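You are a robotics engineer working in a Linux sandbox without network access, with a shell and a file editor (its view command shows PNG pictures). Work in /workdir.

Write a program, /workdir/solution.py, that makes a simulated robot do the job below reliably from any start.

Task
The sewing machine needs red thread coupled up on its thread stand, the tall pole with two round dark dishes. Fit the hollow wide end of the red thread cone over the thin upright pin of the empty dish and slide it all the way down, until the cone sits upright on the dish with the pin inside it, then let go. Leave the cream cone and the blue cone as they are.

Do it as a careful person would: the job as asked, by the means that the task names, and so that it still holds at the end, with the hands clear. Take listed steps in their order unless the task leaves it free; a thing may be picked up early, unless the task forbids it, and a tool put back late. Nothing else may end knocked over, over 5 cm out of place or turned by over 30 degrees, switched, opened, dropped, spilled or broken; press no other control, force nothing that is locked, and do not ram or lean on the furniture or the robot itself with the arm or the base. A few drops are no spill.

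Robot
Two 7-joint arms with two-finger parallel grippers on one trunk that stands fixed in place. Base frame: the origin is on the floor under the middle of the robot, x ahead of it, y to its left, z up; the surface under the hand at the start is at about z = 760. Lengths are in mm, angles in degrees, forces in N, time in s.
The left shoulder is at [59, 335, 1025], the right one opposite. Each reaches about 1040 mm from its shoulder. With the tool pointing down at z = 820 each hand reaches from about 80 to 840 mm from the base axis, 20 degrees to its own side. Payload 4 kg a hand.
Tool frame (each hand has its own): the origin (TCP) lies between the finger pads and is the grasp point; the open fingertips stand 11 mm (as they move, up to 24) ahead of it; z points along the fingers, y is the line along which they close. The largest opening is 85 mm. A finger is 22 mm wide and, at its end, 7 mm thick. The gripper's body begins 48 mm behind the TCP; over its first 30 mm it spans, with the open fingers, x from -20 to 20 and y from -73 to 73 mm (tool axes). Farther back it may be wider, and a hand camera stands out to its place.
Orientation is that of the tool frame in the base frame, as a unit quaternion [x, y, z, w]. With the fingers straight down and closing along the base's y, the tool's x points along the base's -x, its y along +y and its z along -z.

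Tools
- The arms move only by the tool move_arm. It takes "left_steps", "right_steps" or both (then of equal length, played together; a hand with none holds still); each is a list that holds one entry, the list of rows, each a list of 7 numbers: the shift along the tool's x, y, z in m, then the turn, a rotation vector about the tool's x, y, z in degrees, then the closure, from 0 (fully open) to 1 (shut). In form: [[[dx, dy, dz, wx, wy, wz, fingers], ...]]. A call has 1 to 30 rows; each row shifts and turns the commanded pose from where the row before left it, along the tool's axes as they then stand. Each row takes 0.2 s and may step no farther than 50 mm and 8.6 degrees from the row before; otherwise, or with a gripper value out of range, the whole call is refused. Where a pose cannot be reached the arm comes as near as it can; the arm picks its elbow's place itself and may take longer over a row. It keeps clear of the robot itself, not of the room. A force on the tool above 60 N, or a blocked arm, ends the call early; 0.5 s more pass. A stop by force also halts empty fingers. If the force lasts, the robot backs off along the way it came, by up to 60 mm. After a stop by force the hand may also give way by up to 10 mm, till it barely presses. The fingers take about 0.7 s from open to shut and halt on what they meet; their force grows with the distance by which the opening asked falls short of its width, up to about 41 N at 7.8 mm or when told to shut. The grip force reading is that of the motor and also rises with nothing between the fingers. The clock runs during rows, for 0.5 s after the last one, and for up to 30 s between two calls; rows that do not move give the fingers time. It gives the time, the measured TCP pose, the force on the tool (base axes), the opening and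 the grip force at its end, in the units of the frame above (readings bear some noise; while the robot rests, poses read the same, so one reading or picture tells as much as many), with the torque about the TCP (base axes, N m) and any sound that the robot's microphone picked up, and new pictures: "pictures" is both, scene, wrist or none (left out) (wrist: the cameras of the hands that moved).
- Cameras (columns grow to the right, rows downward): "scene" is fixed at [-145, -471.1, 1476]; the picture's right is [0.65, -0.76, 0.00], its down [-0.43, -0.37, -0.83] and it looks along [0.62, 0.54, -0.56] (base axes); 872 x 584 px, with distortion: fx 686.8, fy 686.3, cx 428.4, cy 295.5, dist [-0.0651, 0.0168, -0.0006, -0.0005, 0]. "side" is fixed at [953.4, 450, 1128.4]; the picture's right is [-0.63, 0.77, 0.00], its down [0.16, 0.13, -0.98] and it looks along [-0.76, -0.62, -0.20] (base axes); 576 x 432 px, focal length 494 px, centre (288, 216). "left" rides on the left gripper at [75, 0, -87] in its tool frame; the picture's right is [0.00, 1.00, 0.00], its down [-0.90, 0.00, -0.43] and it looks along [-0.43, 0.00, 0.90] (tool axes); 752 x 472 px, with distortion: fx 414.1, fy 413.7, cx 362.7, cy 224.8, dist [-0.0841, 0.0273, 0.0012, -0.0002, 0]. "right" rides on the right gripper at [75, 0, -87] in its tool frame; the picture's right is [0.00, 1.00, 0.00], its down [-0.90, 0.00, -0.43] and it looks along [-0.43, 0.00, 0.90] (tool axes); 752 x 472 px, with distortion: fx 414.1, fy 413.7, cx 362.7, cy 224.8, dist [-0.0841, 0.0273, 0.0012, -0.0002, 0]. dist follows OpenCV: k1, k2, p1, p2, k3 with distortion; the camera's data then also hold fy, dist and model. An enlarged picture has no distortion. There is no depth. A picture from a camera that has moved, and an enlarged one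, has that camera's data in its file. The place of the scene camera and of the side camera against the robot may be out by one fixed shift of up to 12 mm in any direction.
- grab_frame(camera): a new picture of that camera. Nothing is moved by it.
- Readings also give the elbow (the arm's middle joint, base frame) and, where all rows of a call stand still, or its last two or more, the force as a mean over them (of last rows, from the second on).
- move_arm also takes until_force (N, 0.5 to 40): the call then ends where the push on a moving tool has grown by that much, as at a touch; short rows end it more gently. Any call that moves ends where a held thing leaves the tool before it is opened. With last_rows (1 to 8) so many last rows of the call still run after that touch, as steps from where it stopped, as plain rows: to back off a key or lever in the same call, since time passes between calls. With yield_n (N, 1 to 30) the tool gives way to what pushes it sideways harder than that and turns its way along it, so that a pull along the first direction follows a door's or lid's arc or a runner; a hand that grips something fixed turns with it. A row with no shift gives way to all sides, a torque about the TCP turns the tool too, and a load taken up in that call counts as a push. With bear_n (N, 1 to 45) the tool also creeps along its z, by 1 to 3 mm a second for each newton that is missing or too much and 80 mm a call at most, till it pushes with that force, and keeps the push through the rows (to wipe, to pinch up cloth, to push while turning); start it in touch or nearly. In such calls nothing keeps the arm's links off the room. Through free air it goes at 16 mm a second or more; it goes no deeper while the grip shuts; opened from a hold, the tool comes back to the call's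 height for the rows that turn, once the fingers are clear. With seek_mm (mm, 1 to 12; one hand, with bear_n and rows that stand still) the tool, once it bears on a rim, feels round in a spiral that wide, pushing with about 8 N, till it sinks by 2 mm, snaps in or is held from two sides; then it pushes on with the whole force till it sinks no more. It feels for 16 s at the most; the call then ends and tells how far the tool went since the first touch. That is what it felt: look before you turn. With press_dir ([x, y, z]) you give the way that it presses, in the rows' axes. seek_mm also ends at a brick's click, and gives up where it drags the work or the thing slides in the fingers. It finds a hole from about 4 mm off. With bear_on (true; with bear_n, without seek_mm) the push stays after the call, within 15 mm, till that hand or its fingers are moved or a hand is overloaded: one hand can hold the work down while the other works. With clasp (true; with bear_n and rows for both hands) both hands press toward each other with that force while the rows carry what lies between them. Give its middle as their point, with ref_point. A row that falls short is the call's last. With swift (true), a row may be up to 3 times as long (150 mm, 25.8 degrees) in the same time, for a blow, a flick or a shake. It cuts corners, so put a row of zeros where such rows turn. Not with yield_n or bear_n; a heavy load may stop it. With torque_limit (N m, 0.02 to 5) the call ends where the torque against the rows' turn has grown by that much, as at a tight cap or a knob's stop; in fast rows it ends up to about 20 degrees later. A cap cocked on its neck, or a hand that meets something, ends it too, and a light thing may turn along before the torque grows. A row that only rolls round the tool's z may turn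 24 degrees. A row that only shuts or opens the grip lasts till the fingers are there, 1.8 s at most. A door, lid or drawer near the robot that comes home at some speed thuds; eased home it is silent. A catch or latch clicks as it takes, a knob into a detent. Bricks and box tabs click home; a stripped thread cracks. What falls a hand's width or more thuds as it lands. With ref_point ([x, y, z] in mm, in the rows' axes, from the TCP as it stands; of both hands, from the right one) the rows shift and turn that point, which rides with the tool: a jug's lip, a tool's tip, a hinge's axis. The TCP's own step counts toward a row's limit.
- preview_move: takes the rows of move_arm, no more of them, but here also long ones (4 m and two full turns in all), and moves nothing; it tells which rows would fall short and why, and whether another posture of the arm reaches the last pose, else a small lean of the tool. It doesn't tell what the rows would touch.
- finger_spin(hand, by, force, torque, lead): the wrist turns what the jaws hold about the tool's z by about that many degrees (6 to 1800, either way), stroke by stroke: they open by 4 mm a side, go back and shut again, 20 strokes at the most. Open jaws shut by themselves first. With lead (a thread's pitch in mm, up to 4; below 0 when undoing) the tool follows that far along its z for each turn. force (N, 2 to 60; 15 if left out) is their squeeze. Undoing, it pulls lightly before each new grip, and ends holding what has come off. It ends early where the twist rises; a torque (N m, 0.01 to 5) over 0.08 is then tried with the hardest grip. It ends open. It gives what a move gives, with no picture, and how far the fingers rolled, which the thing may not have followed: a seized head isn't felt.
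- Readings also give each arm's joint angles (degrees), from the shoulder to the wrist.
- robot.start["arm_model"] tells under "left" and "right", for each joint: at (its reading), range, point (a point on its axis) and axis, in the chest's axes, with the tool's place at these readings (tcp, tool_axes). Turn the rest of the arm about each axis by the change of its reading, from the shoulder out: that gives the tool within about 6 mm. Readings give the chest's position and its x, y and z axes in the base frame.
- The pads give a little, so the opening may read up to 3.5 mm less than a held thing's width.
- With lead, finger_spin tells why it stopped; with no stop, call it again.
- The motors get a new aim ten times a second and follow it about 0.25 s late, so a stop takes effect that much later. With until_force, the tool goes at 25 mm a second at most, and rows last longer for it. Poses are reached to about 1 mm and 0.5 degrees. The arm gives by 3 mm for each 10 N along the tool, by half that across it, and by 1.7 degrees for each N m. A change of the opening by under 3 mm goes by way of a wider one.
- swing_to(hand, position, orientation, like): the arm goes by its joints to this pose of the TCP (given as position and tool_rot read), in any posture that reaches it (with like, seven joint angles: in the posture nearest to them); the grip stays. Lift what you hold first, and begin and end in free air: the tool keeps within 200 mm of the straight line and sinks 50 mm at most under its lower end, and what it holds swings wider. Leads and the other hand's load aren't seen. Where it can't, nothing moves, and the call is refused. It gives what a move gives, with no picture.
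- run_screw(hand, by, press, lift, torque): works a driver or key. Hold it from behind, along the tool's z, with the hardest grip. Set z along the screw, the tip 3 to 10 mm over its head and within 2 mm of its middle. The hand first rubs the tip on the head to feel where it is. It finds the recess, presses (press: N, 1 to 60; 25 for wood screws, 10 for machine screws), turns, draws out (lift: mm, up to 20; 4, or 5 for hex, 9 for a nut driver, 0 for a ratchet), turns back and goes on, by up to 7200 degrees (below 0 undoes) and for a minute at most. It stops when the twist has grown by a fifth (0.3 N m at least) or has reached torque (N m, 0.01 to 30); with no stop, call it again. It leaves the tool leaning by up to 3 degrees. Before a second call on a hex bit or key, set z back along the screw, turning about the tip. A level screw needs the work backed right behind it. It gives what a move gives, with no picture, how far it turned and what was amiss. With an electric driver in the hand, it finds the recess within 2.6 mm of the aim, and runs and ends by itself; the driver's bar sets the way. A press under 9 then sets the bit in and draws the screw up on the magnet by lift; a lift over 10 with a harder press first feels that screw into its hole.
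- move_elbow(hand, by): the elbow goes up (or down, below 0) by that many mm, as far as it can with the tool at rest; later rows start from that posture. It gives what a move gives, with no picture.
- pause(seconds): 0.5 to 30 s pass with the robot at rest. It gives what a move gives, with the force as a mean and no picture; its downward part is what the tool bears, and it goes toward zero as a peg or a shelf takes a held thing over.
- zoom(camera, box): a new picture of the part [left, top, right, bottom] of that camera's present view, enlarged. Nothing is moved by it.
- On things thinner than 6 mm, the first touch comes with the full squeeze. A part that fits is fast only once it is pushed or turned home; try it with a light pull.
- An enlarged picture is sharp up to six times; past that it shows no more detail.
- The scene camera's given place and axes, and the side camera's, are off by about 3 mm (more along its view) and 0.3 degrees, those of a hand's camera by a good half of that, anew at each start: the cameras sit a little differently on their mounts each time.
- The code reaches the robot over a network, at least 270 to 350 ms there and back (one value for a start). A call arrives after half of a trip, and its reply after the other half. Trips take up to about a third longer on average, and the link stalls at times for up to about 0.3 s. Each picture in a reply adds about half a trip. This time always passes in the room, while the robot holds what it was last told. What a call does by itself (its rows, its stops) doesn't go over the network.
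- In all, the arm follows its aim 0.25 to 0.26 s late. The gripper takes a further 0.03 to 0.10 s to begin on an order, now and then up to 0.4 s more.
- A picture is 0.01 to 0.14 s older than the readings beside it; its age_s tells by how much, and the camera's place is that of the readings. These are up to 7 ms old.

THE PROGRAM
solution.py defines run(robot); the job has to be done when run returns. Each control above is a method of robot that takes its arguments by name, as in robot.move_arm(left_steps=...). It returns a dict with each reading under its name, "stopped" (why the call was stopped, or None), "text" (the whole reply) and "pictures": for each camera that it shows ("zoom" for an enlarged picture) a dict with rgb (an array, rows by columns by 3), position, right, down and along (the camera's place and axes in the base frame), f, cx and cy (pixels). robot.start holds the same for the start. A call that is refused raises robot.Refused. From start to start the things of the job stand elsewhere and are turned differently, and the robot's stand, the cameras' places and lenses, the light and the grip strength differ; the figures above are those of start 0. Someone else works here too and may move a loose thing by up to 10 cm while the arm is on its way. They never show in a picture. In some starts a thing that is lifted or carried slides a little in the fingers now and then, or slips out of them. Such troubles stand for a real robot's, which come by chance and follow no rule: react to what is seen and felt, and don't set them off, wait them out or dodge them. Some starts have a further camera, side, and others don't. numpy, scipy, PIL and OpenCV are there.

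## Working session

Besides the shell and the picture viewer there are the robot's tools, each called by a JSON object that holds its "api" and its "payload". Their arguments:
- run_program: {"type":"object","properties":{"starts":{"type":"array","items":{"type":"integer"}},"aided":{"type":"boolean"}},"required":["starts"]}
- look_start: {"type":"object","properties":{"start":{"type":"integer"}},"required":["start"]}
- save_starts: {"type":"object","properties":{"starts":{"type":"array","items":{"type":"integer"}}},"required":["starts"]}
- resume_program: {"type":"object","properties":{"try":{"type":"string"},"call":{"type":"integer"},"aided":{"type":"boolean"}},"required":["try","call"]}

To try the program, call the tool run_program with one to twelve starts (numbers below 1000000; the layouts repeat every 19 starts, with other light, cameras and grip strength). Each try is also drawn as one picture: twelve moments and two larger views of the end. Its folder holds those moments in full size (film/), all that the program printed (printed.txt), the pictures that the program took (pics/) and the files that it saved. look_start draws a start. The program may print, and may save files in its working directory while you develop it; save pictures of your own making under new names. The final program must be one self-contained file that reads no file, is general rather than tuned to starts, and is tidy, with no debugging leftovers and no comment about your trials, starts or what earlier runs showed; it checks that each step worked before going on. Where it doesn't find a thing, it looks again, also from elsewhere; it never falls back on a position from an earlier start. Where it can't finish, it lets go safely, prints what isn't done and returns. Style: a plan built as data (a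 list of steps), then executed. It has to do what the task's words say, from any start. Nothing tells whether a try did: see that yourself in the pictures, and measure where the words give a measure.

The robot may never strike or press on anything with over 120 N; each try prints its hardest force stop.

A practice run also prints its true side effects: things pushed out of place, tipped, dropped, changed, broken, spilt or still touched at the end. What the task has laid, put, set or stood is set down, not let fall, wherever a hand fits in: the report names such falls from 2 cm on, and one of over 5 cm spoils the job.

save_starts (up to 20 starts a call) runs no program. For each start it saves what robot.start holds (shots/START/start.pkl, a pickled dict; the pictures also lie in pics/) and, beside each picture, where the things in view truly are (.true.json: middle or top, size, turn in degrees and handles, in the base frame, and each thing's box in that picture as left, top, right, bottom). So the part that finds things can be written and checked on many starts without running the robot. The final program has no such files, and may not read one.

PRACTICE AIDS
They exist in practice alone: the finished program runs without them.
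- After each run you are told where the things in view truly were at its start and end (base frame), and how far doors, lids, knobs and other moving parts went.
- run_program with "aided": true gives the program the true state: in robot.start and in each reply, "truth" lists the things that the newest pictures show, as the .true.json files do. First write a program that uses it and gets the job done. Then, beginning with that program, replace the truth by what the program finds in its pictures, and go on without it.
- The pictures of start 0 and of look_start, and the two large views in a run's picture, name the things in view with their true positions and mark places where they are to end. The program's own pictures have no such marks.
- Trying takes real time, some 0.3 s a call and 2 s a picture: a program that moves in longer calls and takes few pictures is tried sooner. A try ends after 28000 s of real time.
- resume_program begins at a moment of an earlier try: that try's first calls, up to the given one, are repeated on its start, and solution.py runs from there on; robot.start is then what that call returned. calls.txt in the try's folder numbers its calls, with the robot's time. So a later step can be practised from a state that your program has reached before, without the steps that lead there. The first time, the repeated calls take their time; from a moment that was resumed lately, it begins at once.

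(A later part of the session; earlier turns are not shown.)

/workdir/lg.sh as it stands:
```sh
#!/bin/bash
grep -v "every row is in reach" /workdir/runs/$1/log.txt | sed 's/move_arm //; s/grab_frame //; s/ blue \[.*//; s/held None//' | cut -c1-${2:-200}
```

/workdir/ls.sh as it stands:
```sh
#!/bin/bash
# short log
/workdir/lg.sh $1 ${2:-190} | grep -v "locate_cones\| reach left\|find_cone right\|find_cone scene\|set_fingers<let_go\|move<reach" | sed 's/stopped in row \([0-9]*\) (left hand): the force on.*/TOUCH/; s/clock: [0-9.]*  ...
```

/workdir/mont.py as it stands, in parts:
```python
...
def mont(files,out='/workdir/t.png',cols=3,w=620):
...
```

{"api": "run_program", "payload": {"starts": [16,17,24,25,27,28,30,31], "aided": true}}

```text
start 16: the program ran to its end; ended at 274 s after 149 calls; force stops 0; side effects: none; picture: runs/013_start16/film.png
truly, at the start (base frame, mm): thread cone middle [408.0, -130.0, 818.0], turned 132.0 degrees; right thread stand dish top [580.0, 60.0, 824.0], turned 90.0 degrees; thread cone middle [580.0, -60.0, 882.0], turned 90.0 degrees; thread cone middle [395.0, -350.0, 818.0], turned 90.0 degrees
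truly, at the end (base frame, mm): thread cone middle [580.0, 58.0, 882.0], turned 132.0 degrees; right thread stand dish top [580.0, 60.0, 824.0], turned 90.0 degrees; thread cone middle [580.0, -60.0, 882.0], turned 90.0 degrees; full bobbin middle [703.0, 100.0, 768.0], turned 90.0 degrees; empty bobbin middle [703.0, 68.0, 768.0], turned 90.0 degrees; bobbin tray middle [720.0, 100.0, 768.0], turned 94.0 degrees; empty bobbin middle [737.0, 132.0, 768.0], turned 90.0 degrees; flat screwdriver middle [638.0, 0.0, 772.0], turned 92.0 degrees; full bobbin middle [737.0, 100.0, 768.0], turned 90.0 degrees; full bobbin middle [737.0, 68.0, 768.0], turned 90.0 degrees; marking chalk middle [838.0, 128.0, 763.0], turned 140.0 degrees; thread cone middle [395.0, -350.0, 818.0], turned 90.0 degrees; lint brush middle [856.0, -41.0, 764.0], turned 165.0 degrees; test swatch middle [560.0, -220.0, 760.0]
truly, parts that move: handwheel turns from 0 (shut) to 360 (open) degrees: 0 at the start, 0 to 0 on the way, 0 at the end
bring the cone over the pin: dropped on purpose
put the cone right: the left arm fell short of its goal
while taking the hand clear: the left arm fell short of its goal
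reach for the cone: there is no clear way for the hand
while taking the hand clear: the left arm fell short of its goal
reach for the cone: there is no clear way for the hand
while taking the hand clear: the left arm fell short of its goal
reach for the cone: there is no clear way for the hand
while taking the hand clear: the left arm fell short of its goal
reach for the cone: there is no clear way for the hand
while taking the hand clear: the left arm fell short of its goal
Done: the red cone sits upright on the dish with the pin inside it.

start 17: the program ran to its end; ended at 214 s after 117 calls; force stops 0; side effects: none; picture: runs/013_start17/film.png
truly, at the start (base frame, mm): thread cone middle [402.0, -69.0, 818.0], turned 80.0 degrees; right thread stand dish top [630.0, 110.0, 824.0], turned 90.0 degrees; thread cone middle [445.0, -300.0, 818.0], turned 90.0 degrees; thread cone middle [630.0, -10.0, 882.0], turned 90.0 degrees
truly, at the end (base frame, mm): thread cone middle [631.0, 108.0, 882.0], turned 49.0 degrees; right thread stand dish top [630.0, 110.0, 824.0], turned 90.0 degrees; thread cone middle [630.0, -10.0, 882.0], turned 90.0 degrees; full bobbin middle [753.0, 150.0, 768.0], turned 90.0 degrees; empty bobbin middle [753.0, 118.0, 768.0], turned 90.0 degrees; flat screwdriver middle [688.0, 50.0, 772.0], turned 92.0 degrees; bobbin tray middle [770.0, 150.0, 768.0], turned 94.0 degrees; empty bobbin middle [787.0, 182.0, 768.0], turned 90.0 degrees; full bobbin middle [787.0, 150.0, 768.0], turned 90.0 degrees; full bobbin middle [787.0, 118.0, 768.0], turned 90.0 degrees; marking chalk middle [888.0, 178.0, 763.0], turned 140.0 degrees; thread cone middle [445.0, -300.0, 818.0], turned 90.0 degrees; lint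 brush middle [906.0, 8.0, 764.0], turned 165.0 degrees; test swatch middle [610.0, -170.0, 760.0]
truly, parts that move: table drawer slides from 0 (shut) to 220 (open) mm: 0 at the start, 0 to 0 on the way, 0 at the end; handwheel turns from 0 (shut) to 360 (open) degrees: 0 at the start, 0 to 0 on the way, 0 at the end
bring the cone over the pin: dropped on purpose
put the cone right: the left arm fell short of its goal
Done: the red cone sits upright on the dish with the pin inside it.

start 24: the program ran to its end; ended at 223 s after 120 calls; force stops 0; side effects: none; picture: runs/013_start24/film.png
truly, at the start (base frame, mm): thread cone middle [385.0, -60.0, 818.0], turned -148.0 degrees; right thread stand dish top [630.0, 110.0, 824.0], turned 90.0 degrees; thread cone middle [630.0, -10.0, 882.0], turned 90.0 degrees; thread cone middle [445.0, -300.0, 818.0], turned 90.0 degrees
truly, at the end (base frame, mm): thread cone middle [630.0, 108.0, 882.0], turned -179.0 degrees; right thread stand dish top [630.0, 110.0, 824.0], turned 90.0 degrees; thread cone middle [630.0, -10.0, 882.0], turned 90.0 degrees; full bobbin middle [753.0, 150.0, 768.0], turned 90.0 degrees; empty bobbin middle [753.0, 118.0, 768.0], turned 90.0 degrees; flat screwdriver middle [688.0, 50.0, 772.0], turned 92.0 degrees; bobbin tray middle [770.0, 150.0, 768.0], turned 94.0 degrees; empty bobbin middle [787.0, 182.0, 768.0], turned 90.0 degrees; full bobbin middle [787.0, 150.0, 768.0], turned 90.0 degrees; full bobbin middle [787.0, 118.0, 768.0], turned 90.0 degrees; marking chalk middle [888.0, 178.0, 763.0], turned 140.0 degrees; thread cone middle [445.0, -300.0, 818.0], turned 90.0 degrees; lint brush middle [906.0, 8.0, 764.0], turned 165.0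 degrees; test swatch middle [610.0, -170.0, 760.0]
truly, parts that move: table drawer slides from 0 (shut) to 220 (open) mm: 0 at the start, 0 to 0 on the way, 0 at the end; handwheel turns from 0 (shut) to 360 (open) degrees: 0 at the start, 0 to 0 on the way, 0 at the end
bring the cone over the pin: dropped on purpose
put the cone right: the left arm fell short of its goal
Done: the red cone sits upright on the dish with the pin inside it.

start 25: the program ran to its end; ended at 181 s after 110 calls; force stops 0; side effects: none; picture: runs/013_start25/film.png
truly, at the start (base frame, mm): thread cone middle [385.0, -187.0, 818.0], turned -6.0 degrees; right thread stand dish top [630.0, 110.0, 824.0], turned 90.0 degrees; thread cone middle [445.0, -300.0, 818.0], turned 90.0 degrees; thread cone middle [630.0, -10.0, 882.0], turned 90.0 degrees; test swatch middle [610.0, -170.0, 760.0]; pocket facing middle [615.0, -320.0, 760.0]
truly, at the end (base frame, mm): thread cone middle [639.0, 106.0, 884.0], turned 59.0 degrees; right thread stand dish top [630.0, 110.0, 824.0], turned 90.0 degrees; thread cone middle [630.0, -10.0, 882.0], turned 90.0 degrees; full bobbin middle [753.0, 150.0, 768.0], turned 90.0 degrees; empty bobbin middle [753.0, 118.0, 768.0], turned 90.0 degrees; flat screwdriver middle [688.0, 50.0, 772.0], turned 92.0 degrees; bobbin tray middle [770.0, 150.0, 768.0], turned 94.0 degrees; empty bobbin middle [787.0, 182.0, 768.0], turned 90.0 degrees; full bobbin middle [787.0, 150.0, 768.0], turned 90.0 degrees; full bobbin middle [787.0, 118.0, 768.0], turned 90.0 degrees; marking chalk middle [888.0, 178.0, 763.0], turned 140.0 degrees; thread cone middle [445.0, -300.0, 818.0], turned 90.0 degrees; lint brush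 middle [906.0, 8.0, 764.0], turned 165.0 degrees; test swatch middle [610.0, -170.0, 760.0]
truly, parts that move: table drawer slides from 0 (shut) to 220 (open) mm: 0 at the start, 0 to 0 on the way, 0 at the end; handwheel turns from 0 (shut) to 360 (open) degrees: 0 at the start, 0 to 0 on the way, 0 at the end
carry the cone to the stand: the cone sits 26 mm out of place in the fingers
carry the cone to the stand: the cone sits 21 mm out of place in the fingers
carry the cone to the stand: the cone sits 25 mm out of place in the fingers
bring the cone over the pin: dropped on purpose
Done: the red cone sits upright on the dish with the pin inside it.

start 27: the program ran to its end; ended at 214 s after 123 calls; force stops 0; side effects: none; picture: runs/013_start27/film.png
truly, at the start (base frame, mm): thread cone middle [446.0, -134.0, 818.0], turned 126.0 degrees; right thread stand dish top [580.0, 60.0, 824.0], turned 90.0 degrees; thread cone middle [580.0, -60.0, 882.0], turned 90.0 degrees; thread cone middle [395.0, -350.0, 818.0], turned 90.0 degrees; test swatch middle [560.0, -220.0, 760.0]; pocket facing middle [565.0, -370.0, 760.0]; flat screwdriver middle [638.0, 0.0, 772.0], turned 92.0 degrees
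truly, at the end (base frame, mm): thread cone middle [580.0, 61.0, 882.0], turned 90.0 degrees; right thread stand dish top [580.0, 60.0, 824.0], turned 90.0 degrees; thread cone middle [580.0, -60.0, 882.0], turned 90.0 degrees; full bobbin middle [703.0, 100.0, 768.0], turned 90.0 degrees; empty bobbin middle [703.0, 68.0, 768.0], turned 90.0 degrees; bobbin tray middle [720.0, 100.0, 768.0], turned 94.0 degrees; empty bobbin middle [737.0, 132.0, 768.0], turned 90.0 degrees; flat screwdriver middle [638.0, 0.0, 772.0], turned 92.0 degrees; full bobbin middle [737.0, 100.0, 768.0], turned 90.0 degrees; full bobbin middle [737.0, 68.0, 768.0], turned 90.0 degrees; marking chalk middle [838.0, 128.0, 763.0], turned 140.0 degrees; thread cone middle [395.0, -350.0, 818.0], turned 90.0 degrees; lint brush middle [856.0, -41.0, 764.0], turned 165.0 degrees; test swatch middle [560.0, -220.0, 760.0]
truly, parts that move: handwheel turns from 0 (shut) to 360 (open) degrees: 0 at the start, 0 to 0 on the way, 0 at the end
bring the cone over the pin: dropped on purpose
put the cone right: the left arm fell short of its goal
Done: the red cone sits upright on the dish with the pin inside it.

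start 28: the program ran to its end; ended at 438 s after 263 calls; force stops 0; side effects: none; picture: runs/013_start28/film.png
truly, at the start (base frame, mm): thread cone middle [358.0, -133.0, 818.0], turned 20.0 degrees; right thread stand dish top [580.0, 110.0, 824.0], turned 90.0 degrees; thread cone middle [580.0, -10.0, 882.0], turned 90.0 degrees; thread cone middle [395.0, -300.0, 818.0], turned 90.0 degrees; test swatch middle [560.0, -170.0, 760.0]; flat screwdriver middle [638.0, 50.0, 772.0], turned 92.0 degrees; pocket facing middle [565.0, -320.0, 760.0]; full bobbin middle [703.0, 150.0, 768.0], turned 90.0 degrees; empty bobbin middle [703.0, 118.0, 768.0], turned 90.0 degrees
truly, at the end (base frame, mm): thread cone middle [580.0, 110.0, 882.0], turned 45.0 degrees; right thread stand dish top [580.0, 110.0, 824.0], turned 90.0 degrees; thread cone middle [580.0, -10.0, 882.0], turned 90.0 degrees; full bobbin middle [703.0, 150.0, 768.0], turned 90.0 degrees; empty bobbin middle [703.0, 118.0, 768.0], turned 90.0 degrees; flat screwdriver middle [638.0, 50.0, 772.0], turned 92.0 degrees; bobbin tray middle [720.0, 150.0, 768.0], turned 94.0 degrees; empty bobbin middle [737.0, 182.0, 768.0], turned 90.0 degrees; full bobbin middle [737.0, 150.0, 768.0], turned 90.0 degrees; full bobbin middle [737.0, 118.0, 768.0], turned 90.0 degrees; marking chalk middle [838.0, 178.0, 763.0], turned 140.0 degrees; thread cone middle [395.0, -300.0, 818.0], turned 90.0 degrees; lint brush middle [856.0, 9.0, 764.0], turned 165.0 degrees; test swatch middle [560.0, -170.0, 760.0]
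truly, parts that move: handwheel turns from 0 (shut) to 360 (open) degrees: 0 at the start, 0 to 0 on the way, 0 at the end
bring the cone over the pin: dropped on purpose
bring the cone over the pin: the left arm stopped in row 6 (left hand): the held thing left the tool
put the cone right: the left arm stopped in row 5 (left hand): the held thing left the tool
Done: the red cone sits upright on the dish with the pin inside it.

start 30: the program ran to its end; ended at 267 s after 131 calls; force stops 0; side effects: cone tipped; picture: runs/013_start30/film.png
truly, at the start (base frame, mm): thread cone middle [367.0, -194.0, 818.0], turned 59.0 degrees; right thread stand dish top [580.0, 110.0, 824.0], turned 90.0 degrees; thread cone middle [395.0, -300.0, 818.0], turned 90.0 degrees; thread cone middle [580.0, -10.0, 882.0], turned 90.0 degrees; test swatch middle [560.0, -170.0, 760.0]; pocket facing middle [565.0, -320.0, 760.0]; flat screwdriver middle [638.0, 50.0, 772.0], turned 92.0 degrees
truly, at the end (base frame, mm): thread cone middle [515.0, 52.0, 813.0], turned 77.0 degrees; right thread stand dish top [580.0, 110.0, 824.0], turned 90.0 degrees; thread cone middle [580.0, -10.0, 882.0], turned 90.0 degrees; flat screwdriver middle [638.0, 50.0, 772.0], turned 92.0 degrees; empty bobbin middle [703.0, 118.0, 768.0], turned 90.0 degrees; test swatch middle [560.0, -170.0, 760.0]; full bobbin middle [703.0, 150.0, 768.0], turned 90.0 degrees; bobbin tray middle [720.0, 150.0, 768.0], turned 94.0 degrees; full bobbin middle [737.0, 118.0, 768.0], turned 90.0 degrees; full bobbin middle [737.0, 150.0, 768.0], turned 90.0 degrees; empty bobbin middle [737.0, 182.0, 768.0], turned 90.0 degrees; thread cone middle [395.0, -300.0, 818.0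], turned 90.0 degrees; lint brush middle [856.0, 9.0, 764.0], turned 165.0 degrees; marking chalk middle [838.0, 178.0, 763.0], turned 140.0 degrees; pocket facing middle [565.0, -320.0, 760.0]
truly, parts that move: table drawer slides from 0 (shut) to 220 (open) mm: 0 at the start, 0 to 0 on the way, 0 at the end; handwheel turns from 0 (shut) to 360 (open) degrees: 0 at the start, 0 to 0 on the way, 0 at the end
bring the cone over the pin: dropped on purpose
while setting the cone down: the left arm stopped in row 8 (left hand): the held thing left the tool
reach for the cone: the hand cannot get at the cone where it is
reach for the cone: the hand cannot get at the cone where it is
reach for the cone: the hand cannot get at the cone where it is
reach for the cone: the hand cannot get at the cone where it is
reach for the cone: the hand cannot get at the cone where it is
reach for the cone: the hand cannot get at the cone where it is
reach for the cone: the hand cannot get at the cone where it is
reach for the cone: the hand cannot get at the cone where it is
reach for the cone: the hand cannot get at the cone where it is
reach for the cone: the hand cannot get at the cone where it is
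reach for the cone: the hand cannot get at the cone where it is
reach for the cone: the hand cannot get at the cone where it is
reach for the cone: the hand cannot get at the cone where it is
reach for the cone: the hand cannot get at the cone where it is
reach for the cone: the hand cannot get at the cone where it is
reach for the cone: the hand cannot get at the cone where it is
reach for the cone: the hand cannot get at the cone where it is
reach for the cone: the hand cannot get at the cone where it is
reach for the cone: the hand cannot get at the cone where it is
reach for the cone: the hand cannot get at the cone where it is
reach for the cone: the hand cannot get at the cone where it is
reach for the cone: the hand cannot get at the cone where it is
reach for the cone: the hand cannot get at the cone where it is
reach for the cone: the hand cannot get at the cone where it is
reach for the cone: the hand cannot get at the cone where it is
reach for the cone: the hand cannot get at the cone where it is
reach for the cone: the hand cannot get at the cone where it is
reach for the cone: the hand cannot get at the cone where it is
reach for the cone: the hand cannot get at the cone where it is
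reach for the cone: the hand cannot get at the cone where it is
Not done: find the red cone; reach for the cone; grip the cone; put the cone right; carry the cone to the stand; bring the cone over the pin; slide the cone down the pin; let go; check the seat

start 31: the program ran to its end; ended at 1174 s after 801 calls; force stops 0; side effects: cone tipped; picture: runs/013_start31/film.png
truly, at the start (base frame, mm): thread cone middle [406.0, -137.0, 818.0], turned -21.0 degrees; right thread stand dish top [630.0, 60.0, 824.0], turned 90.0 degrees; thread cone middle [445.0, -350.0, 818.0], turned 90.0 degrees; thread cone middle [630.0, -60.0, 882.0], turned 90.0 degrees; test swatch middle [610.0, -220.0, 760.0]; pocket facing middle [615.0, -370.0, 760.0]
truly, at the end (base frame, mm): thread cone middle [447.0, 64.0, 784.0], turned -6.0 degrees; right thread stand dish top [630.0, 60.0, 824.0], turned 90.0 degrees; thread cone middle [630.0, -60.0, 882.0], turned 90.0 degrees; flat screwdriver middle [688.0, 0.0, 772.0], turned 92.0 degrees; empty bobbin middle [753.0, 68.0, 768.0], turned 90.0 degrees; full bobbin middle [753.0, 100.0, 768.0], turned 90.0 degrees; test swatch middle [610.0, -220.0, 760.0]; bobbin tray middle [770.0, 100.0, 768.0], turned 94.0 degrees; full bobbin middle [787.0, 68.0, 768.0], turned 90.0 degrees; full bobbin middle [787.0, 100.0, 768.0], turned 90.0 degrees; empty bobbin middle [787.0, 132.0, 768.0], turned 90.0 degrees; thread cone middle [445.0, -350.0, 818.0], turned 90.0 degrees
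truly, parts that move: table drawer slides from 0 (shut) to 220 (open) mm: 0 at the start, 0 to 0 on the way, 0 at the end
bring the cone over the pin: dropped on purpose
reach for the cone: the hand camera does not show the cone where it was
Not done: find the red cone; reach for the cone; grip the cone; put the cone right; carry the cone to the stand; bring the cone over the pin; slide the cone down the pin; let go; check the seat
```

```bash
cd /workdir && ./lg.sh 013_start25 190 | grep -A40 DROP; ls runs/013_start25/pics | tail -5
```

```text
   DROP at 18.387569197695125
99 move<_drop t=161.6 p=[543.1, 113.3, 983.7] w=52.8 F=[-0.1, 0.0, -1.3] J=[10, 22, 10, 110, -67, 48, -67] el=[220, 305, 1414]
100 move<_drop t=163.5 p=[609.1, 110.2, 980.8] w=52.8 F=[0.4, -0.3, -0.9] J=[11, 30, 13, 98, -65, 52, -72] el=[267, 295, 1391]
101 _drop<_run_module_as_main t=166.3 p=[609.0, 110.2, 981.2] w=56.6 F=[0.3, 0.9, -0.1] J=[11, 30, 13, 98, -65, 52, -72] el=[267, 295, 1391]
102 set_fingers<_drop t=168.2 p=[609.0, 110.2, 981.2] w=0.1 F=[-0.7, -0.1, 0.1] J=[11, 30, 13, 98, -65, 52, -72] el=[267, 295, 1391]
   SETBACK dropped on purpose
103 move<let_go<make_safe t=170.7 p=[565.1, 208.5, 1089.7] w=0.1 F=[0.2, -0.2, 0.2] J=[3, 18, 18, 94, -54, 70, -79] el=[193, 328, 1423]
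104 set_fingers<let_go<make_safe t=172.7 p=[565.0, 208.6, 1089.8] w=85.2 F=[0.2, 0.5, -0.2] J=[3, 18, 18, 94, -54, 70, -79] el=[193, 328, 1423]
105 find_cone left T[639.0, 106.0, 884.0]/4
106 find_cone right T[639.0, 106.0, 884.0]/4
107 find_cone scene T[639.0, 106.0, 884.0]/4
       locate_cones -> [640.8 108.1 878.9] tilt 0.0 hd 0 
109 move<travel<check_seat t=180.5 p=[585.2, 208.8, 997.4] w=85.2 F=[-0.2, 0.7, -0.1] J=[1, 27, 16, 100, -61, 62, -67] el=[251, 332, 1400]
110 check_seat left T[639.0, 106.0, 884.0]/4
127_right.png
128_scene.json
128_scene.png
131_left.json
131_left.png
```

```bash
cd /workdir && ./ls.sh 013_start16 | grep -A60 DROP | grep -v "look_in_hand ->" | cut -c1-175 | head -50
```

```text
   DROP at 43.22155794717051
37 move<_drop t=66.2 p=[494.1, 58.7, 981.0] w=52.4 F=[-0.1, 0.1, -0.3] J=[18, 20, 11, 114, -68, 47, -66] el=[203, 290, 1419]
38 move<_drop t=67.6 p=[535.4, 58.8, 980.1] w=52.4 F=[0.0, 0.3, -1.6] J=[17, 25, 12, 106, -66, 50, -68] el=[234, 283, 1403]
39 _drop<_run_module_as_main t=70.3 p=[535.8, 58.9, 980.9] w=57.3 F=[-0.1, -1.0, 0.2] J=[17, 25, 12, 106, -66, 50, -69] el=[231, 282, 1404]
40 set_fingers<_drop t=72.2 p=[535.8, 58.8, 981.0] w=0.1 F=[-0.3, -0.3, 0.0] J=[17, 25, 12, 106, -66, 50, -69] el=[231, 282, 1404]
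   SETBACK dropped on purpose
41 move<let_go<make_safe t=74.7 p=[503.5, 160.4, 1087.6] w=0.1 F=[-0.6, 0.7, -0.4] J=[8, 13, 18, 102, -53, 68, -77] el=[150, 324, 1436]
43 find_cone left T[454.0, 88.0, 784.0]/96
47 move<face<approach<reach t=85.6 p=[320.2, 69.8, 1101.2] w=85.3 F=[-0.4, -0.3, -0.9] J=[44, 7, -1, 88, 0, 84, -152] el=[102, 298, 1441]
48 swing_to turn_at_home<face<approach<reach t=92.0 p=[320.0, 70.0, 1100.1] w=85.3 F=[0.6, 0.6, -0.4] J=[45, 8, 1, 88, 0, 84, -48] el=[103, 294, 1442]
50 move<approach<reach t=95.0 p=[442.1, 83.9, 943.3] w=85.3 F=[0.1, -0.4, -0.4] J=[38, 22, 4, 99, 3, 54, -39] el=[185, 238, 1416]
51 move_elbow raise_elbow<approach<reach t=96.1 p=[442.0, 84.0, 943.2] w=85.3 F=[0.2, -0.2, 0.3] J=[38, 22, 4, 99, 3, 54, -39] el=[186, 236, 1415]
59 move<grip t=110.3 p=[448.2, 88.3, 783.6] w=85.3 F=[0.4, 0.4, -0.5] J=[37, 38, 4, 109, 2, 28, -39] el=[271, 179, 1355]
60 set_fingers<grip t=112.6 p=[447.9, 87.6, 783.6] w=48.1 F=[-0.4, -1.0, 0.4] J=[37, 38, 4, 109, 3, 28, -39] el=[271, 179, 1355]
61 move<shift_cone<put_right t=114.3 p=[447.7, 89.1, 804.3] w=48.1 F=[0.1, 0.3, -0.8] J=[37, 36, 4, 108, 3, 31, -38] el=[258, 187, 1366]
63 move<shift_cone<put_right t=118.5 p=[398.1, 58.0, 809.2] w=48.1 F=[0.0, 0.4, -1.1] J=[17, 37, -27, 111, 22, 33, 27] el=[301, 262, 1365]
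64 move<set_down<put_right t=120.8 p=[398.3, 57.8, 783.4] w=48.1 F=[-0.4, 0.6, -0.1] J=[19, 40, -24, 112, 24, 29, 25] el=[315, 246, 1351] TOUCH
66 move<let_go<put_right t=125.0 p=[396.2, 72.6, 934.2] w=84.7 F=[0.2, -0.1, 0.3] J=[8, 24, -35, 104, 12, 52, 35] el=[228, 313, 1408]
67 find_cone left T[399.0, 51.0, 784.0]/96
71 move<approach<reach t=133.0 p=[387.1, 176.0, 878.5] w=84.7 F=[0.5, 0.9, 0.1] J=[-59, 56, -66, 130, -4, 19, 94] el=[233, 631, 1266]
72 move_elbow raise_elbow<approach<reach t=136.3 p=[387.0, 175.7, 878.6] w=84.7 F=[0.4, 0.4, 0.0] J=[-38, 37, -30, 131, -60, 39, 151] el=[254, 489, 1362]
80 set_fingers<grip t=151.0 p=[400.5, 56.8, 789.7] w=50.7 F=[0.0, -0.1, 0.3] J=[-37, 81, -68, 130, -62, -18, 154] el=[386, 590, 1098]
81 move<stand_cone_up<put_right t=152.4 p=[399.5, 58.2, 800.8] w=50.7 F=[-0.3, -0.5, -1.6] J=[-38, 79, -69, 131, -62, -18, 153] el=[382, 590, 1111]
82 stand_cone_up<put_right left T[400.0, 52.0, 795.0]/96
83 move<stand_cone_up<put_right t=155.6 p=[398.4, 60.1, 833.4] w=50.7 F=[0.4, 0.2, -1.2] J=[-18, 57, -75, 117, -115, -44, 176] el=[389, 447, 1260]
84 stand_cone_up<put_right left T[398.0, 58.0, 825.0]/64
85 move<stand_cone_up<put_right t=158.2 p=[400.2, 45.9, 846.6] w=50.7 F=[0.1, 0.6, -1.6] J=[10, 59, -68, 91, -126, -83, 175] el=[413, 280, 1249]
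86 stand_cone_up<put_right left T[399.0, 49.0, 838.0]/33
87 move<stand_cone_up<put_right t=160.8 p=[400.7, 28.3, 837.4] w=50.7 F=[0.3, 0.0, -0.9] J=[30, 75, -68, 64, -118, -118, 175] el=[418, 138, 1136]
88 stand_cone_up<put_right left T[400.0, 34.0, 831.0]/5
89 move<set_down<put_right t=163.3 p=[400.3, 27.6, 826.2] w=50.7 F=[-0.5, -0.5, -1.0] J=[30, 76, -67, 64, -117, -117, 175] el=[418, 137, 1131] TOUCH
91 move<let_go<put_right t=166.1 p=[400.7, 21.8, 833.2] w=85.4 F=[-0.1, 0.3, -0.4] J=[31, 76, -67, 62, -117, -118, 176] el=[417, 133, 1132]
   SETBACK the left arm fell short of its goal
93 move<let_go<make_safe t=168.5 p=[400.0, 20.1, 836.5] w=85.4 F=[-1.1, 1.1, 0.4] J=[30, 75, -67, 63, -118, -117, 175] el=[415, 132, 1137]
   SETBACK the left arm fell short of its goal
94 find_cone left T[400.0, 30.0, 818.0]/0
   SETBACK there is no clear way for the hand
98 move<let_go<make_safe t=177.9 p=[399.3, 17.4, 839.6] w=85.4 F=[0.2, 0.2, -0.1] J=[31, 75, -68, 62, -118, -118, 176] el=[408, 132, 1138]
   SETBACK the left arm fell short of its goal
99 find_cone left T[400.0, 30.0, 818.0]/0
102 preview_move can_reach<route<clear_route<face<approach<reach left hand would fall short: row 1, 2, 3 (row 1: joint 6, 7 at its end (1 is at the shoulder); short by 120.0 m
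   SETBACK there is no clear way for the hand
104 move<let_go<make_safe t=187.4 p=[398.6, 14.9, 842.7] w=85.4 F=[0.1, 0.8, -0.8] J=[31, 75, -68, 62, -118, -118, 175] el=[412, 128, 1137]
   SETBACK the left arm fell short of its goal
105 find_cone left T[400.0, 30.0, 818.0]/0
108 preview_move can_reach<route<clear_route<face<approach<reach left hand would fall short: row 1, 2, 3 (row 1: joint 6, 7 at its end (1 is at the shoulder); short by 119.0 m
   SETBACK there is no clear way for the hand
110 move<let_go<make_safe t=196.6 p=[397.7, 12.6, 846.2] w=85.4 F=[-0.1, -0.3, 0.4] J=[31, 75, -68, 61, -118, -118, 175] el=[411, 129, 1142]
   SETBACK the left arm fell short of its goal
111 find_cone left T[400.0, 30.0, 818.0]/0
```

```bash
cd /workdir && cat mont.py | head -20; python -c "
from mont import mont
mont(['runs/013_start25/pics/131_left.png','runs/013_start25/pics/127_right.png'],2,752)"; ls runs/013_start25/pics | tail -8
```

```text
import cv2, numpy as np, sys
def mont(files,out='/workdir/t.png',cols=3,w=620):
    ims=[]
    for f in files:
        im=cv2.imread(f) if isinstance(f,str) else f
        im=cv2.resize(im,(w,int(w*0.63)),interpolation=cv2.INTER_AREA)
        if isinstance(f,str): cv2.putText(im,'/'.join(f.split('/')[-3::2]),(5,20),0,.5,(0,255,255),1)
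        ims.append(im)
    while len(ims)%cols: ims.append(ims[0]*0)
    cv2.imwrite(out,np.vstack([np.hstack(ims[i:i+cols]) for i in range(0,len(ims),cols)]))
if __name__=='__main__':
    mont([f'/workdir/runs/{sys.argv[1]}/pics/{n}.png' for n in sys.argv[2:]])
126_left.json
126_left.png
127_right.json
127_right.png
128_scene.json
128_scene.png
131_left.json
131_left.pngTraceback (most recent call last):
  File "<string>", line 3, in <module>
    mont(['runs/013_start25/pics/131_left.png','runs/013_start25/pics/127_right.png'],2,752)
    ~~~~^^^^^^^^^^^^^^^^^^^^^^^^^^^^^^^^^^^^^^^^^^^^^^^^^^^^^^^^^^^^^^^^^^^^^^^^^^^^^^^^^^^^
  File "/workdir/mont.py", line 10, in mont
    cv2.imwrite(out,np.vstack([np.hstack(ims[i:i+cols]) for i in range(0,len(ims),cols)]))
    ~~~~~~~~~~~^^^^^^^^^^^^^^^^^^^^^^^^^^^^^^^^^^^^^^^^^^^^^^^^^^^^^^^^^^^^^^^^^^^^^^^^^^^
cv2.error: OpenCV(4.12.0) :-1: error: (-5:Bad argument) in function 'imwrite'
> Overload resolution failed:
>  - Expected 'filename' to be a str or path-like object
>  - Expected 'filename' to be a str or path-like object
```

View /workdir/t.png

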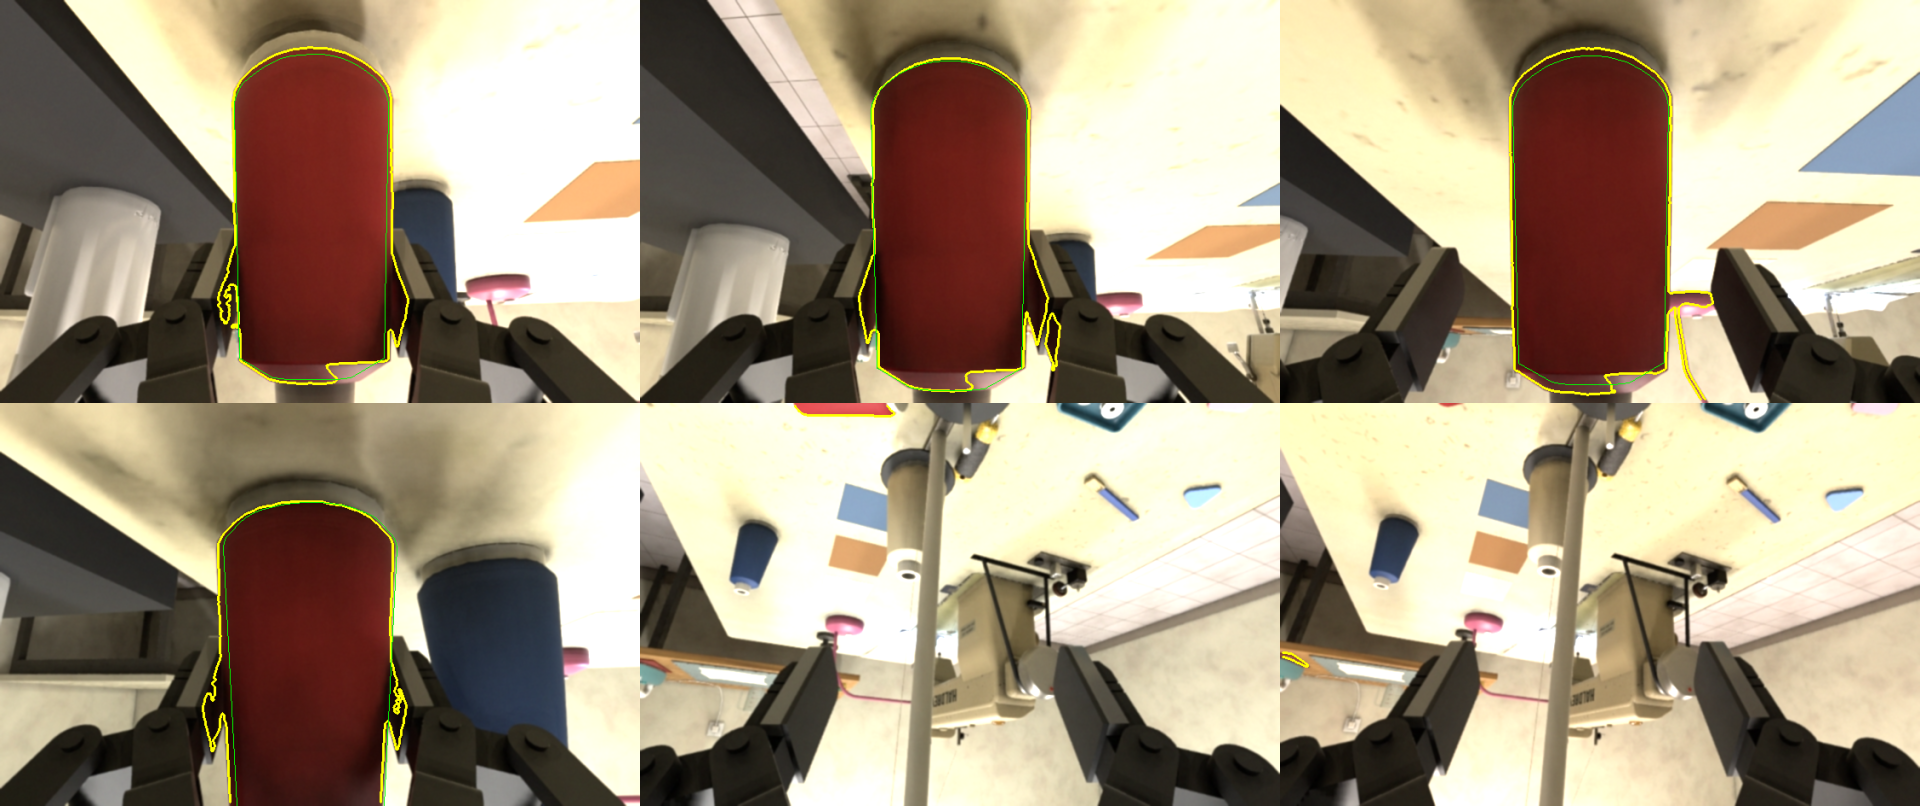

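```bash
cd /workdir && python -c "
from mont import mont
mont(['runs/013_start25/pics/131_left.png','runs/013_start25/pics/127_right.png'],cols=2,w=700)"; ./ls.sh 013_start30 | grep -A60 DROP | grep -v "look_in_hand ->" | cut -c1-175 | head -24; ./lg.sh 013_start30 | grep locate_cones | tail -3; echo; ./ls.sh 013_start31 | grep -A60 DROP | grep -v "look_in_hand ->" | cut -c1-175 | head -36
```

```text
   DROP at 24.275386915119427
31 move<_drop t=64.8 p=[495.8, 110.3, 988.7] w=49.1 F=[0.2, -0.3, -0.9] J=[15, 18, 16, 116, -66, 50, -66] el=[187, 302, 1424]
32 move<_drop t=66.5 p=[555.6, 112.7, 984.7] w=49.1 F=[0.1, 0.2, 0.2] J=[13, 25, 16, 106, -66, 54, -68] el=[233, 295, 1405]
33 _drop<_run_module_as_main t=69.2 p=[555.2, 112.7, 984.9] w=57.6 F=[-0.3, -0.3, 1.2] J=[13, 25, 16, 106, -66, 53, -68] el=[233, 295, 1405]
34 set_fingers<_drop t=71.2 p=[555.6, 113.1, 985.5] w=45.6 F=[2.5, 1.2, -0.1] J=[13, 25, 16, 106, -66, 53, -68] el=[233, 294, 1404]
   SETBACK dropped on purpose
35 move<set_down<make_safe t=74.4 p=[456.0, 110.1, 996.7] w=0.0 F=[0.4, 0.8, -1.0] J=[15, 12, 14, 122, -66, 49, -66] el=[150, 312, 1437] stopped in row 8 (left hand): the held
   SETBACK the left arm stopped in row 8 (left hand): the held thing left the tool
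36 move<let_go<make_safe t=76.9 p=[416.8, 209.3, 1104.6] w=0.0 F=[-0.3, 0.6, 0.2] J=[6, -1, 22, 113, -47, 71, -78] el=[58, 334, 1447]
38 find_cone left T[515.0, 52.0, 813.0]/59
42 move<approach<reach t=91.3 p=[490.9, 46.4, 983.2] w=85.2 F=[0.4, -0.4, -0.4] J=[80, 59, 101, 87, -60, 91, -175] el=[134, -24, 1237]
43 move_elbow raise_elbow<approach<reach t=92.5 p=[490.9, 46.4, 983.2] w=85.2 F=[-0.6, -0.7, -0.6] J=[80, 59, 101, 87, -60, 91, -175] el=[134, -24, 1237]
   SETBACK the hand cannot get at the cone where it is
45 find_cone left T[515.0, 52.0, 813.0]/59
   SETBACK the hand cannot get at the cone where it is
48 find_cone left T[515.0, 52.0, 813.0]/59
   SETBACK the hand cannot get at the cone where it is
51 find_cone left T[515.0, 52.0, 813.0]/59
   SETBACK the hand cannot get at the cone where it is
54 find_cone left T[515.0, 52.0, 813.0]/59
   SETBACK the hand cannot get at the cone where it is
57 find_cone left T[515.0, 52.0, 813.0]/59
   SETBACK the hand cannot get at the cone where it is
60 find_cone left T[515.0, 52.0, 813.0]/59
       locate_cones -> [514.9  51.6 814.2] tilt 56.0 hd -66 
       locate_cones -> [514.8  51.7 814.2] tilt 56.1 hd -65 
       locate_cones -> [514.9  51.6 814.2] tilt 56.2 hd -65 

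   DROP at 39.72739525880219
30 move<_drop t=60.7 p=[542.9, 59.1, 983.1] w=50.7 F=[0.0, -1.1, -1.7] J=[16, 25, 9, 106, -66, 48, -71] el=[235, 289, 1406]
31 move<_drop t=62.3 p=[589.9, 63.6, 980.4] w=50.7 F=[0.4, -0.5, -1.6] J=[14, 30, 10, 98, -64, 50, -73] el=[265, 286, 1388]
32 _drop<_run_module_as_main t=65.0 p=[589.1, 63.5, 979.8] w=57.4 F=[-0.2, -0.8, 0.3] J=[14, 30, 10, 98, -64, 50, -73] el=[265, 286, 1388]
33 set_fingers<_drop t=66.7 p=[589.1, 63.5, 979.9] w=0.0 F=[-0.6, -1.0, 0.1] J=[14, 30, 10, 98, -64, 50, -73] el=[265, 286, 1388]
   SETBACK dropped on purpose
34 move<let_go<make_safe t=69.2 p=[552.3, 161.9, 1090.0] w=0.0 F=[-0.6, -0.6, -0.1] J=[6, 18, 15, 95, -53, 68, -80] el=[188, 321, 1426]
36 find_cone left T[515.0, 0.0, 784.0]/96
40 move<approach<reach t=81.9 p=[505.6, -4.0, 936.7] w=85.2 F=[-0.3, -0.7, -0.5] J=[45, 37, 9, 75, 0, 67, -69] el=[246, 155, 1360]
41 move_elbow raise_elbow<approach<reach t=83.1 p=[505.2, -3.7, 937.1] w=85.2 F=[0.4, 0.1, -1.1] J=[45, 37, 9, 75, 0, 66, -69] el=[246, 154, 1360]
49 move<grip t=97.5 p=[509.7, -2.6, 786.4] w=85.2 F=[-0.4, -1.2, 0.2] J=[44, 48, 8, 84, -1, 46, -69] el=[288, 111, 1305]
50 set_fingers<grip t=99.7 p=[509.9, -2.3, 787.3] w=48.4 F=[-0.2, -0.8, -0.3] J=[44, 48, 8, 84, -1, 46, -69] el=[290, 112, 1306]
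51 move<shift_cone<put_right t=101.7 p=[510.1, -1.0, 806.6] w=48.4 F=[0.2, -0.5, -0.7] J=[44, 46, 9, 84, -1, 48, -69] el=[284, 121, 1318]
53 move<shift_cone<put_right t=106.3 p=[447.4, 55.2, 810.5] w=48.4 F=[-0.4, 0.5, -0.3] J=[55, 43, 27, 95, -17, 50, -121] el=[231, 97, 1331]
54 move<set_down<put_right t=108.6 p=[445.3, 55.7, 787.3] w=48.4 F=[-0.1, 1.6, 0.5] J=[54, 45, 26, 96, -18, 47, -120] el=[238, 90, 1321] TOUCH
56 move<let_go<put_right t=112.8 p=[445.5, 39.5, 938.6] w=85.1 F=[-0.4, -0.7, 0.0] J=[58, 34, 31, 85, -12, 70, -125] el=[189, 135, 1372]
57 find_cone left T[445.0, 61.0, 784.0]/96
60 preview_move can_reach<route<approach<reach left hand would fall short: row 2, 3 (row 2: joint 6 at its end (1 is at the shoulder); short by 30.0 mm and 10.0 degrees; anoth
61 preview_move can_reach<route<approach<reach left hand would fall short: row 3, 4 (row 3: joint 6 at its end (1 is at the shoulder); short by 31.0 mm and 9.0 degrees; anothe
62 preview_move can_reach<route<approach<reach left hand would fall short: row 3, 4 (row 3: joint 6 at its end (1 is at the shoulder); short by 36.0 mm and 9.0 degrees; anothe
63 preview_move can_reach<route<approach<reach left hand would fall short: row 3, 4, 5 (row 3: joint 6 at its end (1 is at the shoulder); short by 46.0 mm and 20.0 degrees; an
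64 preview_move can_reach<route<approach<reach left hand would fall short: row 4, 5, 6, 7 (row 4: joint 6 at its end (1 is at the shoulder); short by 2.0 mm and 8.0 degrees; a
66 move<approach<reach t=121.3 p=[443.6, 48.0, 935.8] w=85.1 F=[-0.1, 0.1, -0.2] J=[58, 33, 30, 86, -12, 69, -124] el=[192, 136, 1376]
67 move_elbow raise_elbow<approach<reach t=122.9 p=[444.3, 48.0, 936.3] w=85.1 F=[0.0, -0.5, -0.8] J=[51, 32, 19, 86, -6, 68, -130] el=[203, 163, 1381]
75 move<grip t=138.2 p=[444.7, 53.7, 787.0] w=85.1 F=[-1.0, -0.2, 0.0] J=[49, 44, 17, 96, -10, 46, -126] el=[257, 114, 1327]
76 set_fingers<grip t=139.9 p=[444.8, 54.0, 787.0] w=48.0 F=[-0.4, 0.0, 0.2] J=[48, 44, 17, 96, -10, 46, -126] el=[257, 114, 1327]
77 move<shift_cone<put_right t=141.6 p=[444.4, 54.3, 807.4] w=48.0 F=[0.4, -0.2, -1.2] J=[49, 42, 17, 96, -10, 48, -127] el=[249, 120, 1339]
79 move<shift_cone<put_right t=143.1 p=[447.6, 54.4, 810.9] w=48.0 F=[0.1, 0.0, -1.1] J=[49, 42, 18, 94, -10, 50, -128] el=[250, 120, 1336]
80 move<set_down<put_right t=145.3 p=[448.0, 55.5, 787.5] w=48.0 F=[-0.6, -0.6, 0.7] J=[49, 44, 17, 95, -11, 47, -127] el=[260, 113, 1326] TOUCH
82 move<let_go<put_right t=149.5 p=[451.2, 39.6, 938.4] w=85.1 F=[0.2, 0.7, -0.6] J=[52, 33, 21, 83, -7, 70, -130] el=[206, 154, 1375]
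83 find_cone left T[447.0, 63.0, 784.0]/96
86 preview_move can_reach<route<approach<reach left hand would fall short: row 1, 2 (row 1: joint 6 at its end (1 is at the shoulder); short by 30.0 mm and 11.0 degrees; anoth
87 preview_move can_reach<route<approach<reach left hand would fall short: row 2, 3 (row 2: joint 6 at its end (1 is at the shoulder); short by 31.0 mm and 9.0 degrees; anothe
88 preview_move can_reach<route<approach<reach left hand would fall short: row 3, 4 (row 3: joint 6 at its end (1 is at the shoulder); short by 37.0 mm and 9.0 degrees; anothe
89 preview_move can_reach<route<approach<reach left hand would fall short: row 2, 3, 4 (row 2: joint 6 at its end (1 is at the shoulder); short by 45.0 mm and 20.0 degrees; an
90 preview_move can_reach<route<approach<reach left hand would fall short: row 3, 4, 5, 6 (row 3: joint 6 at its end (1 is at the shoulder); short by 0.0 mm and 9.0 degrees; a
```

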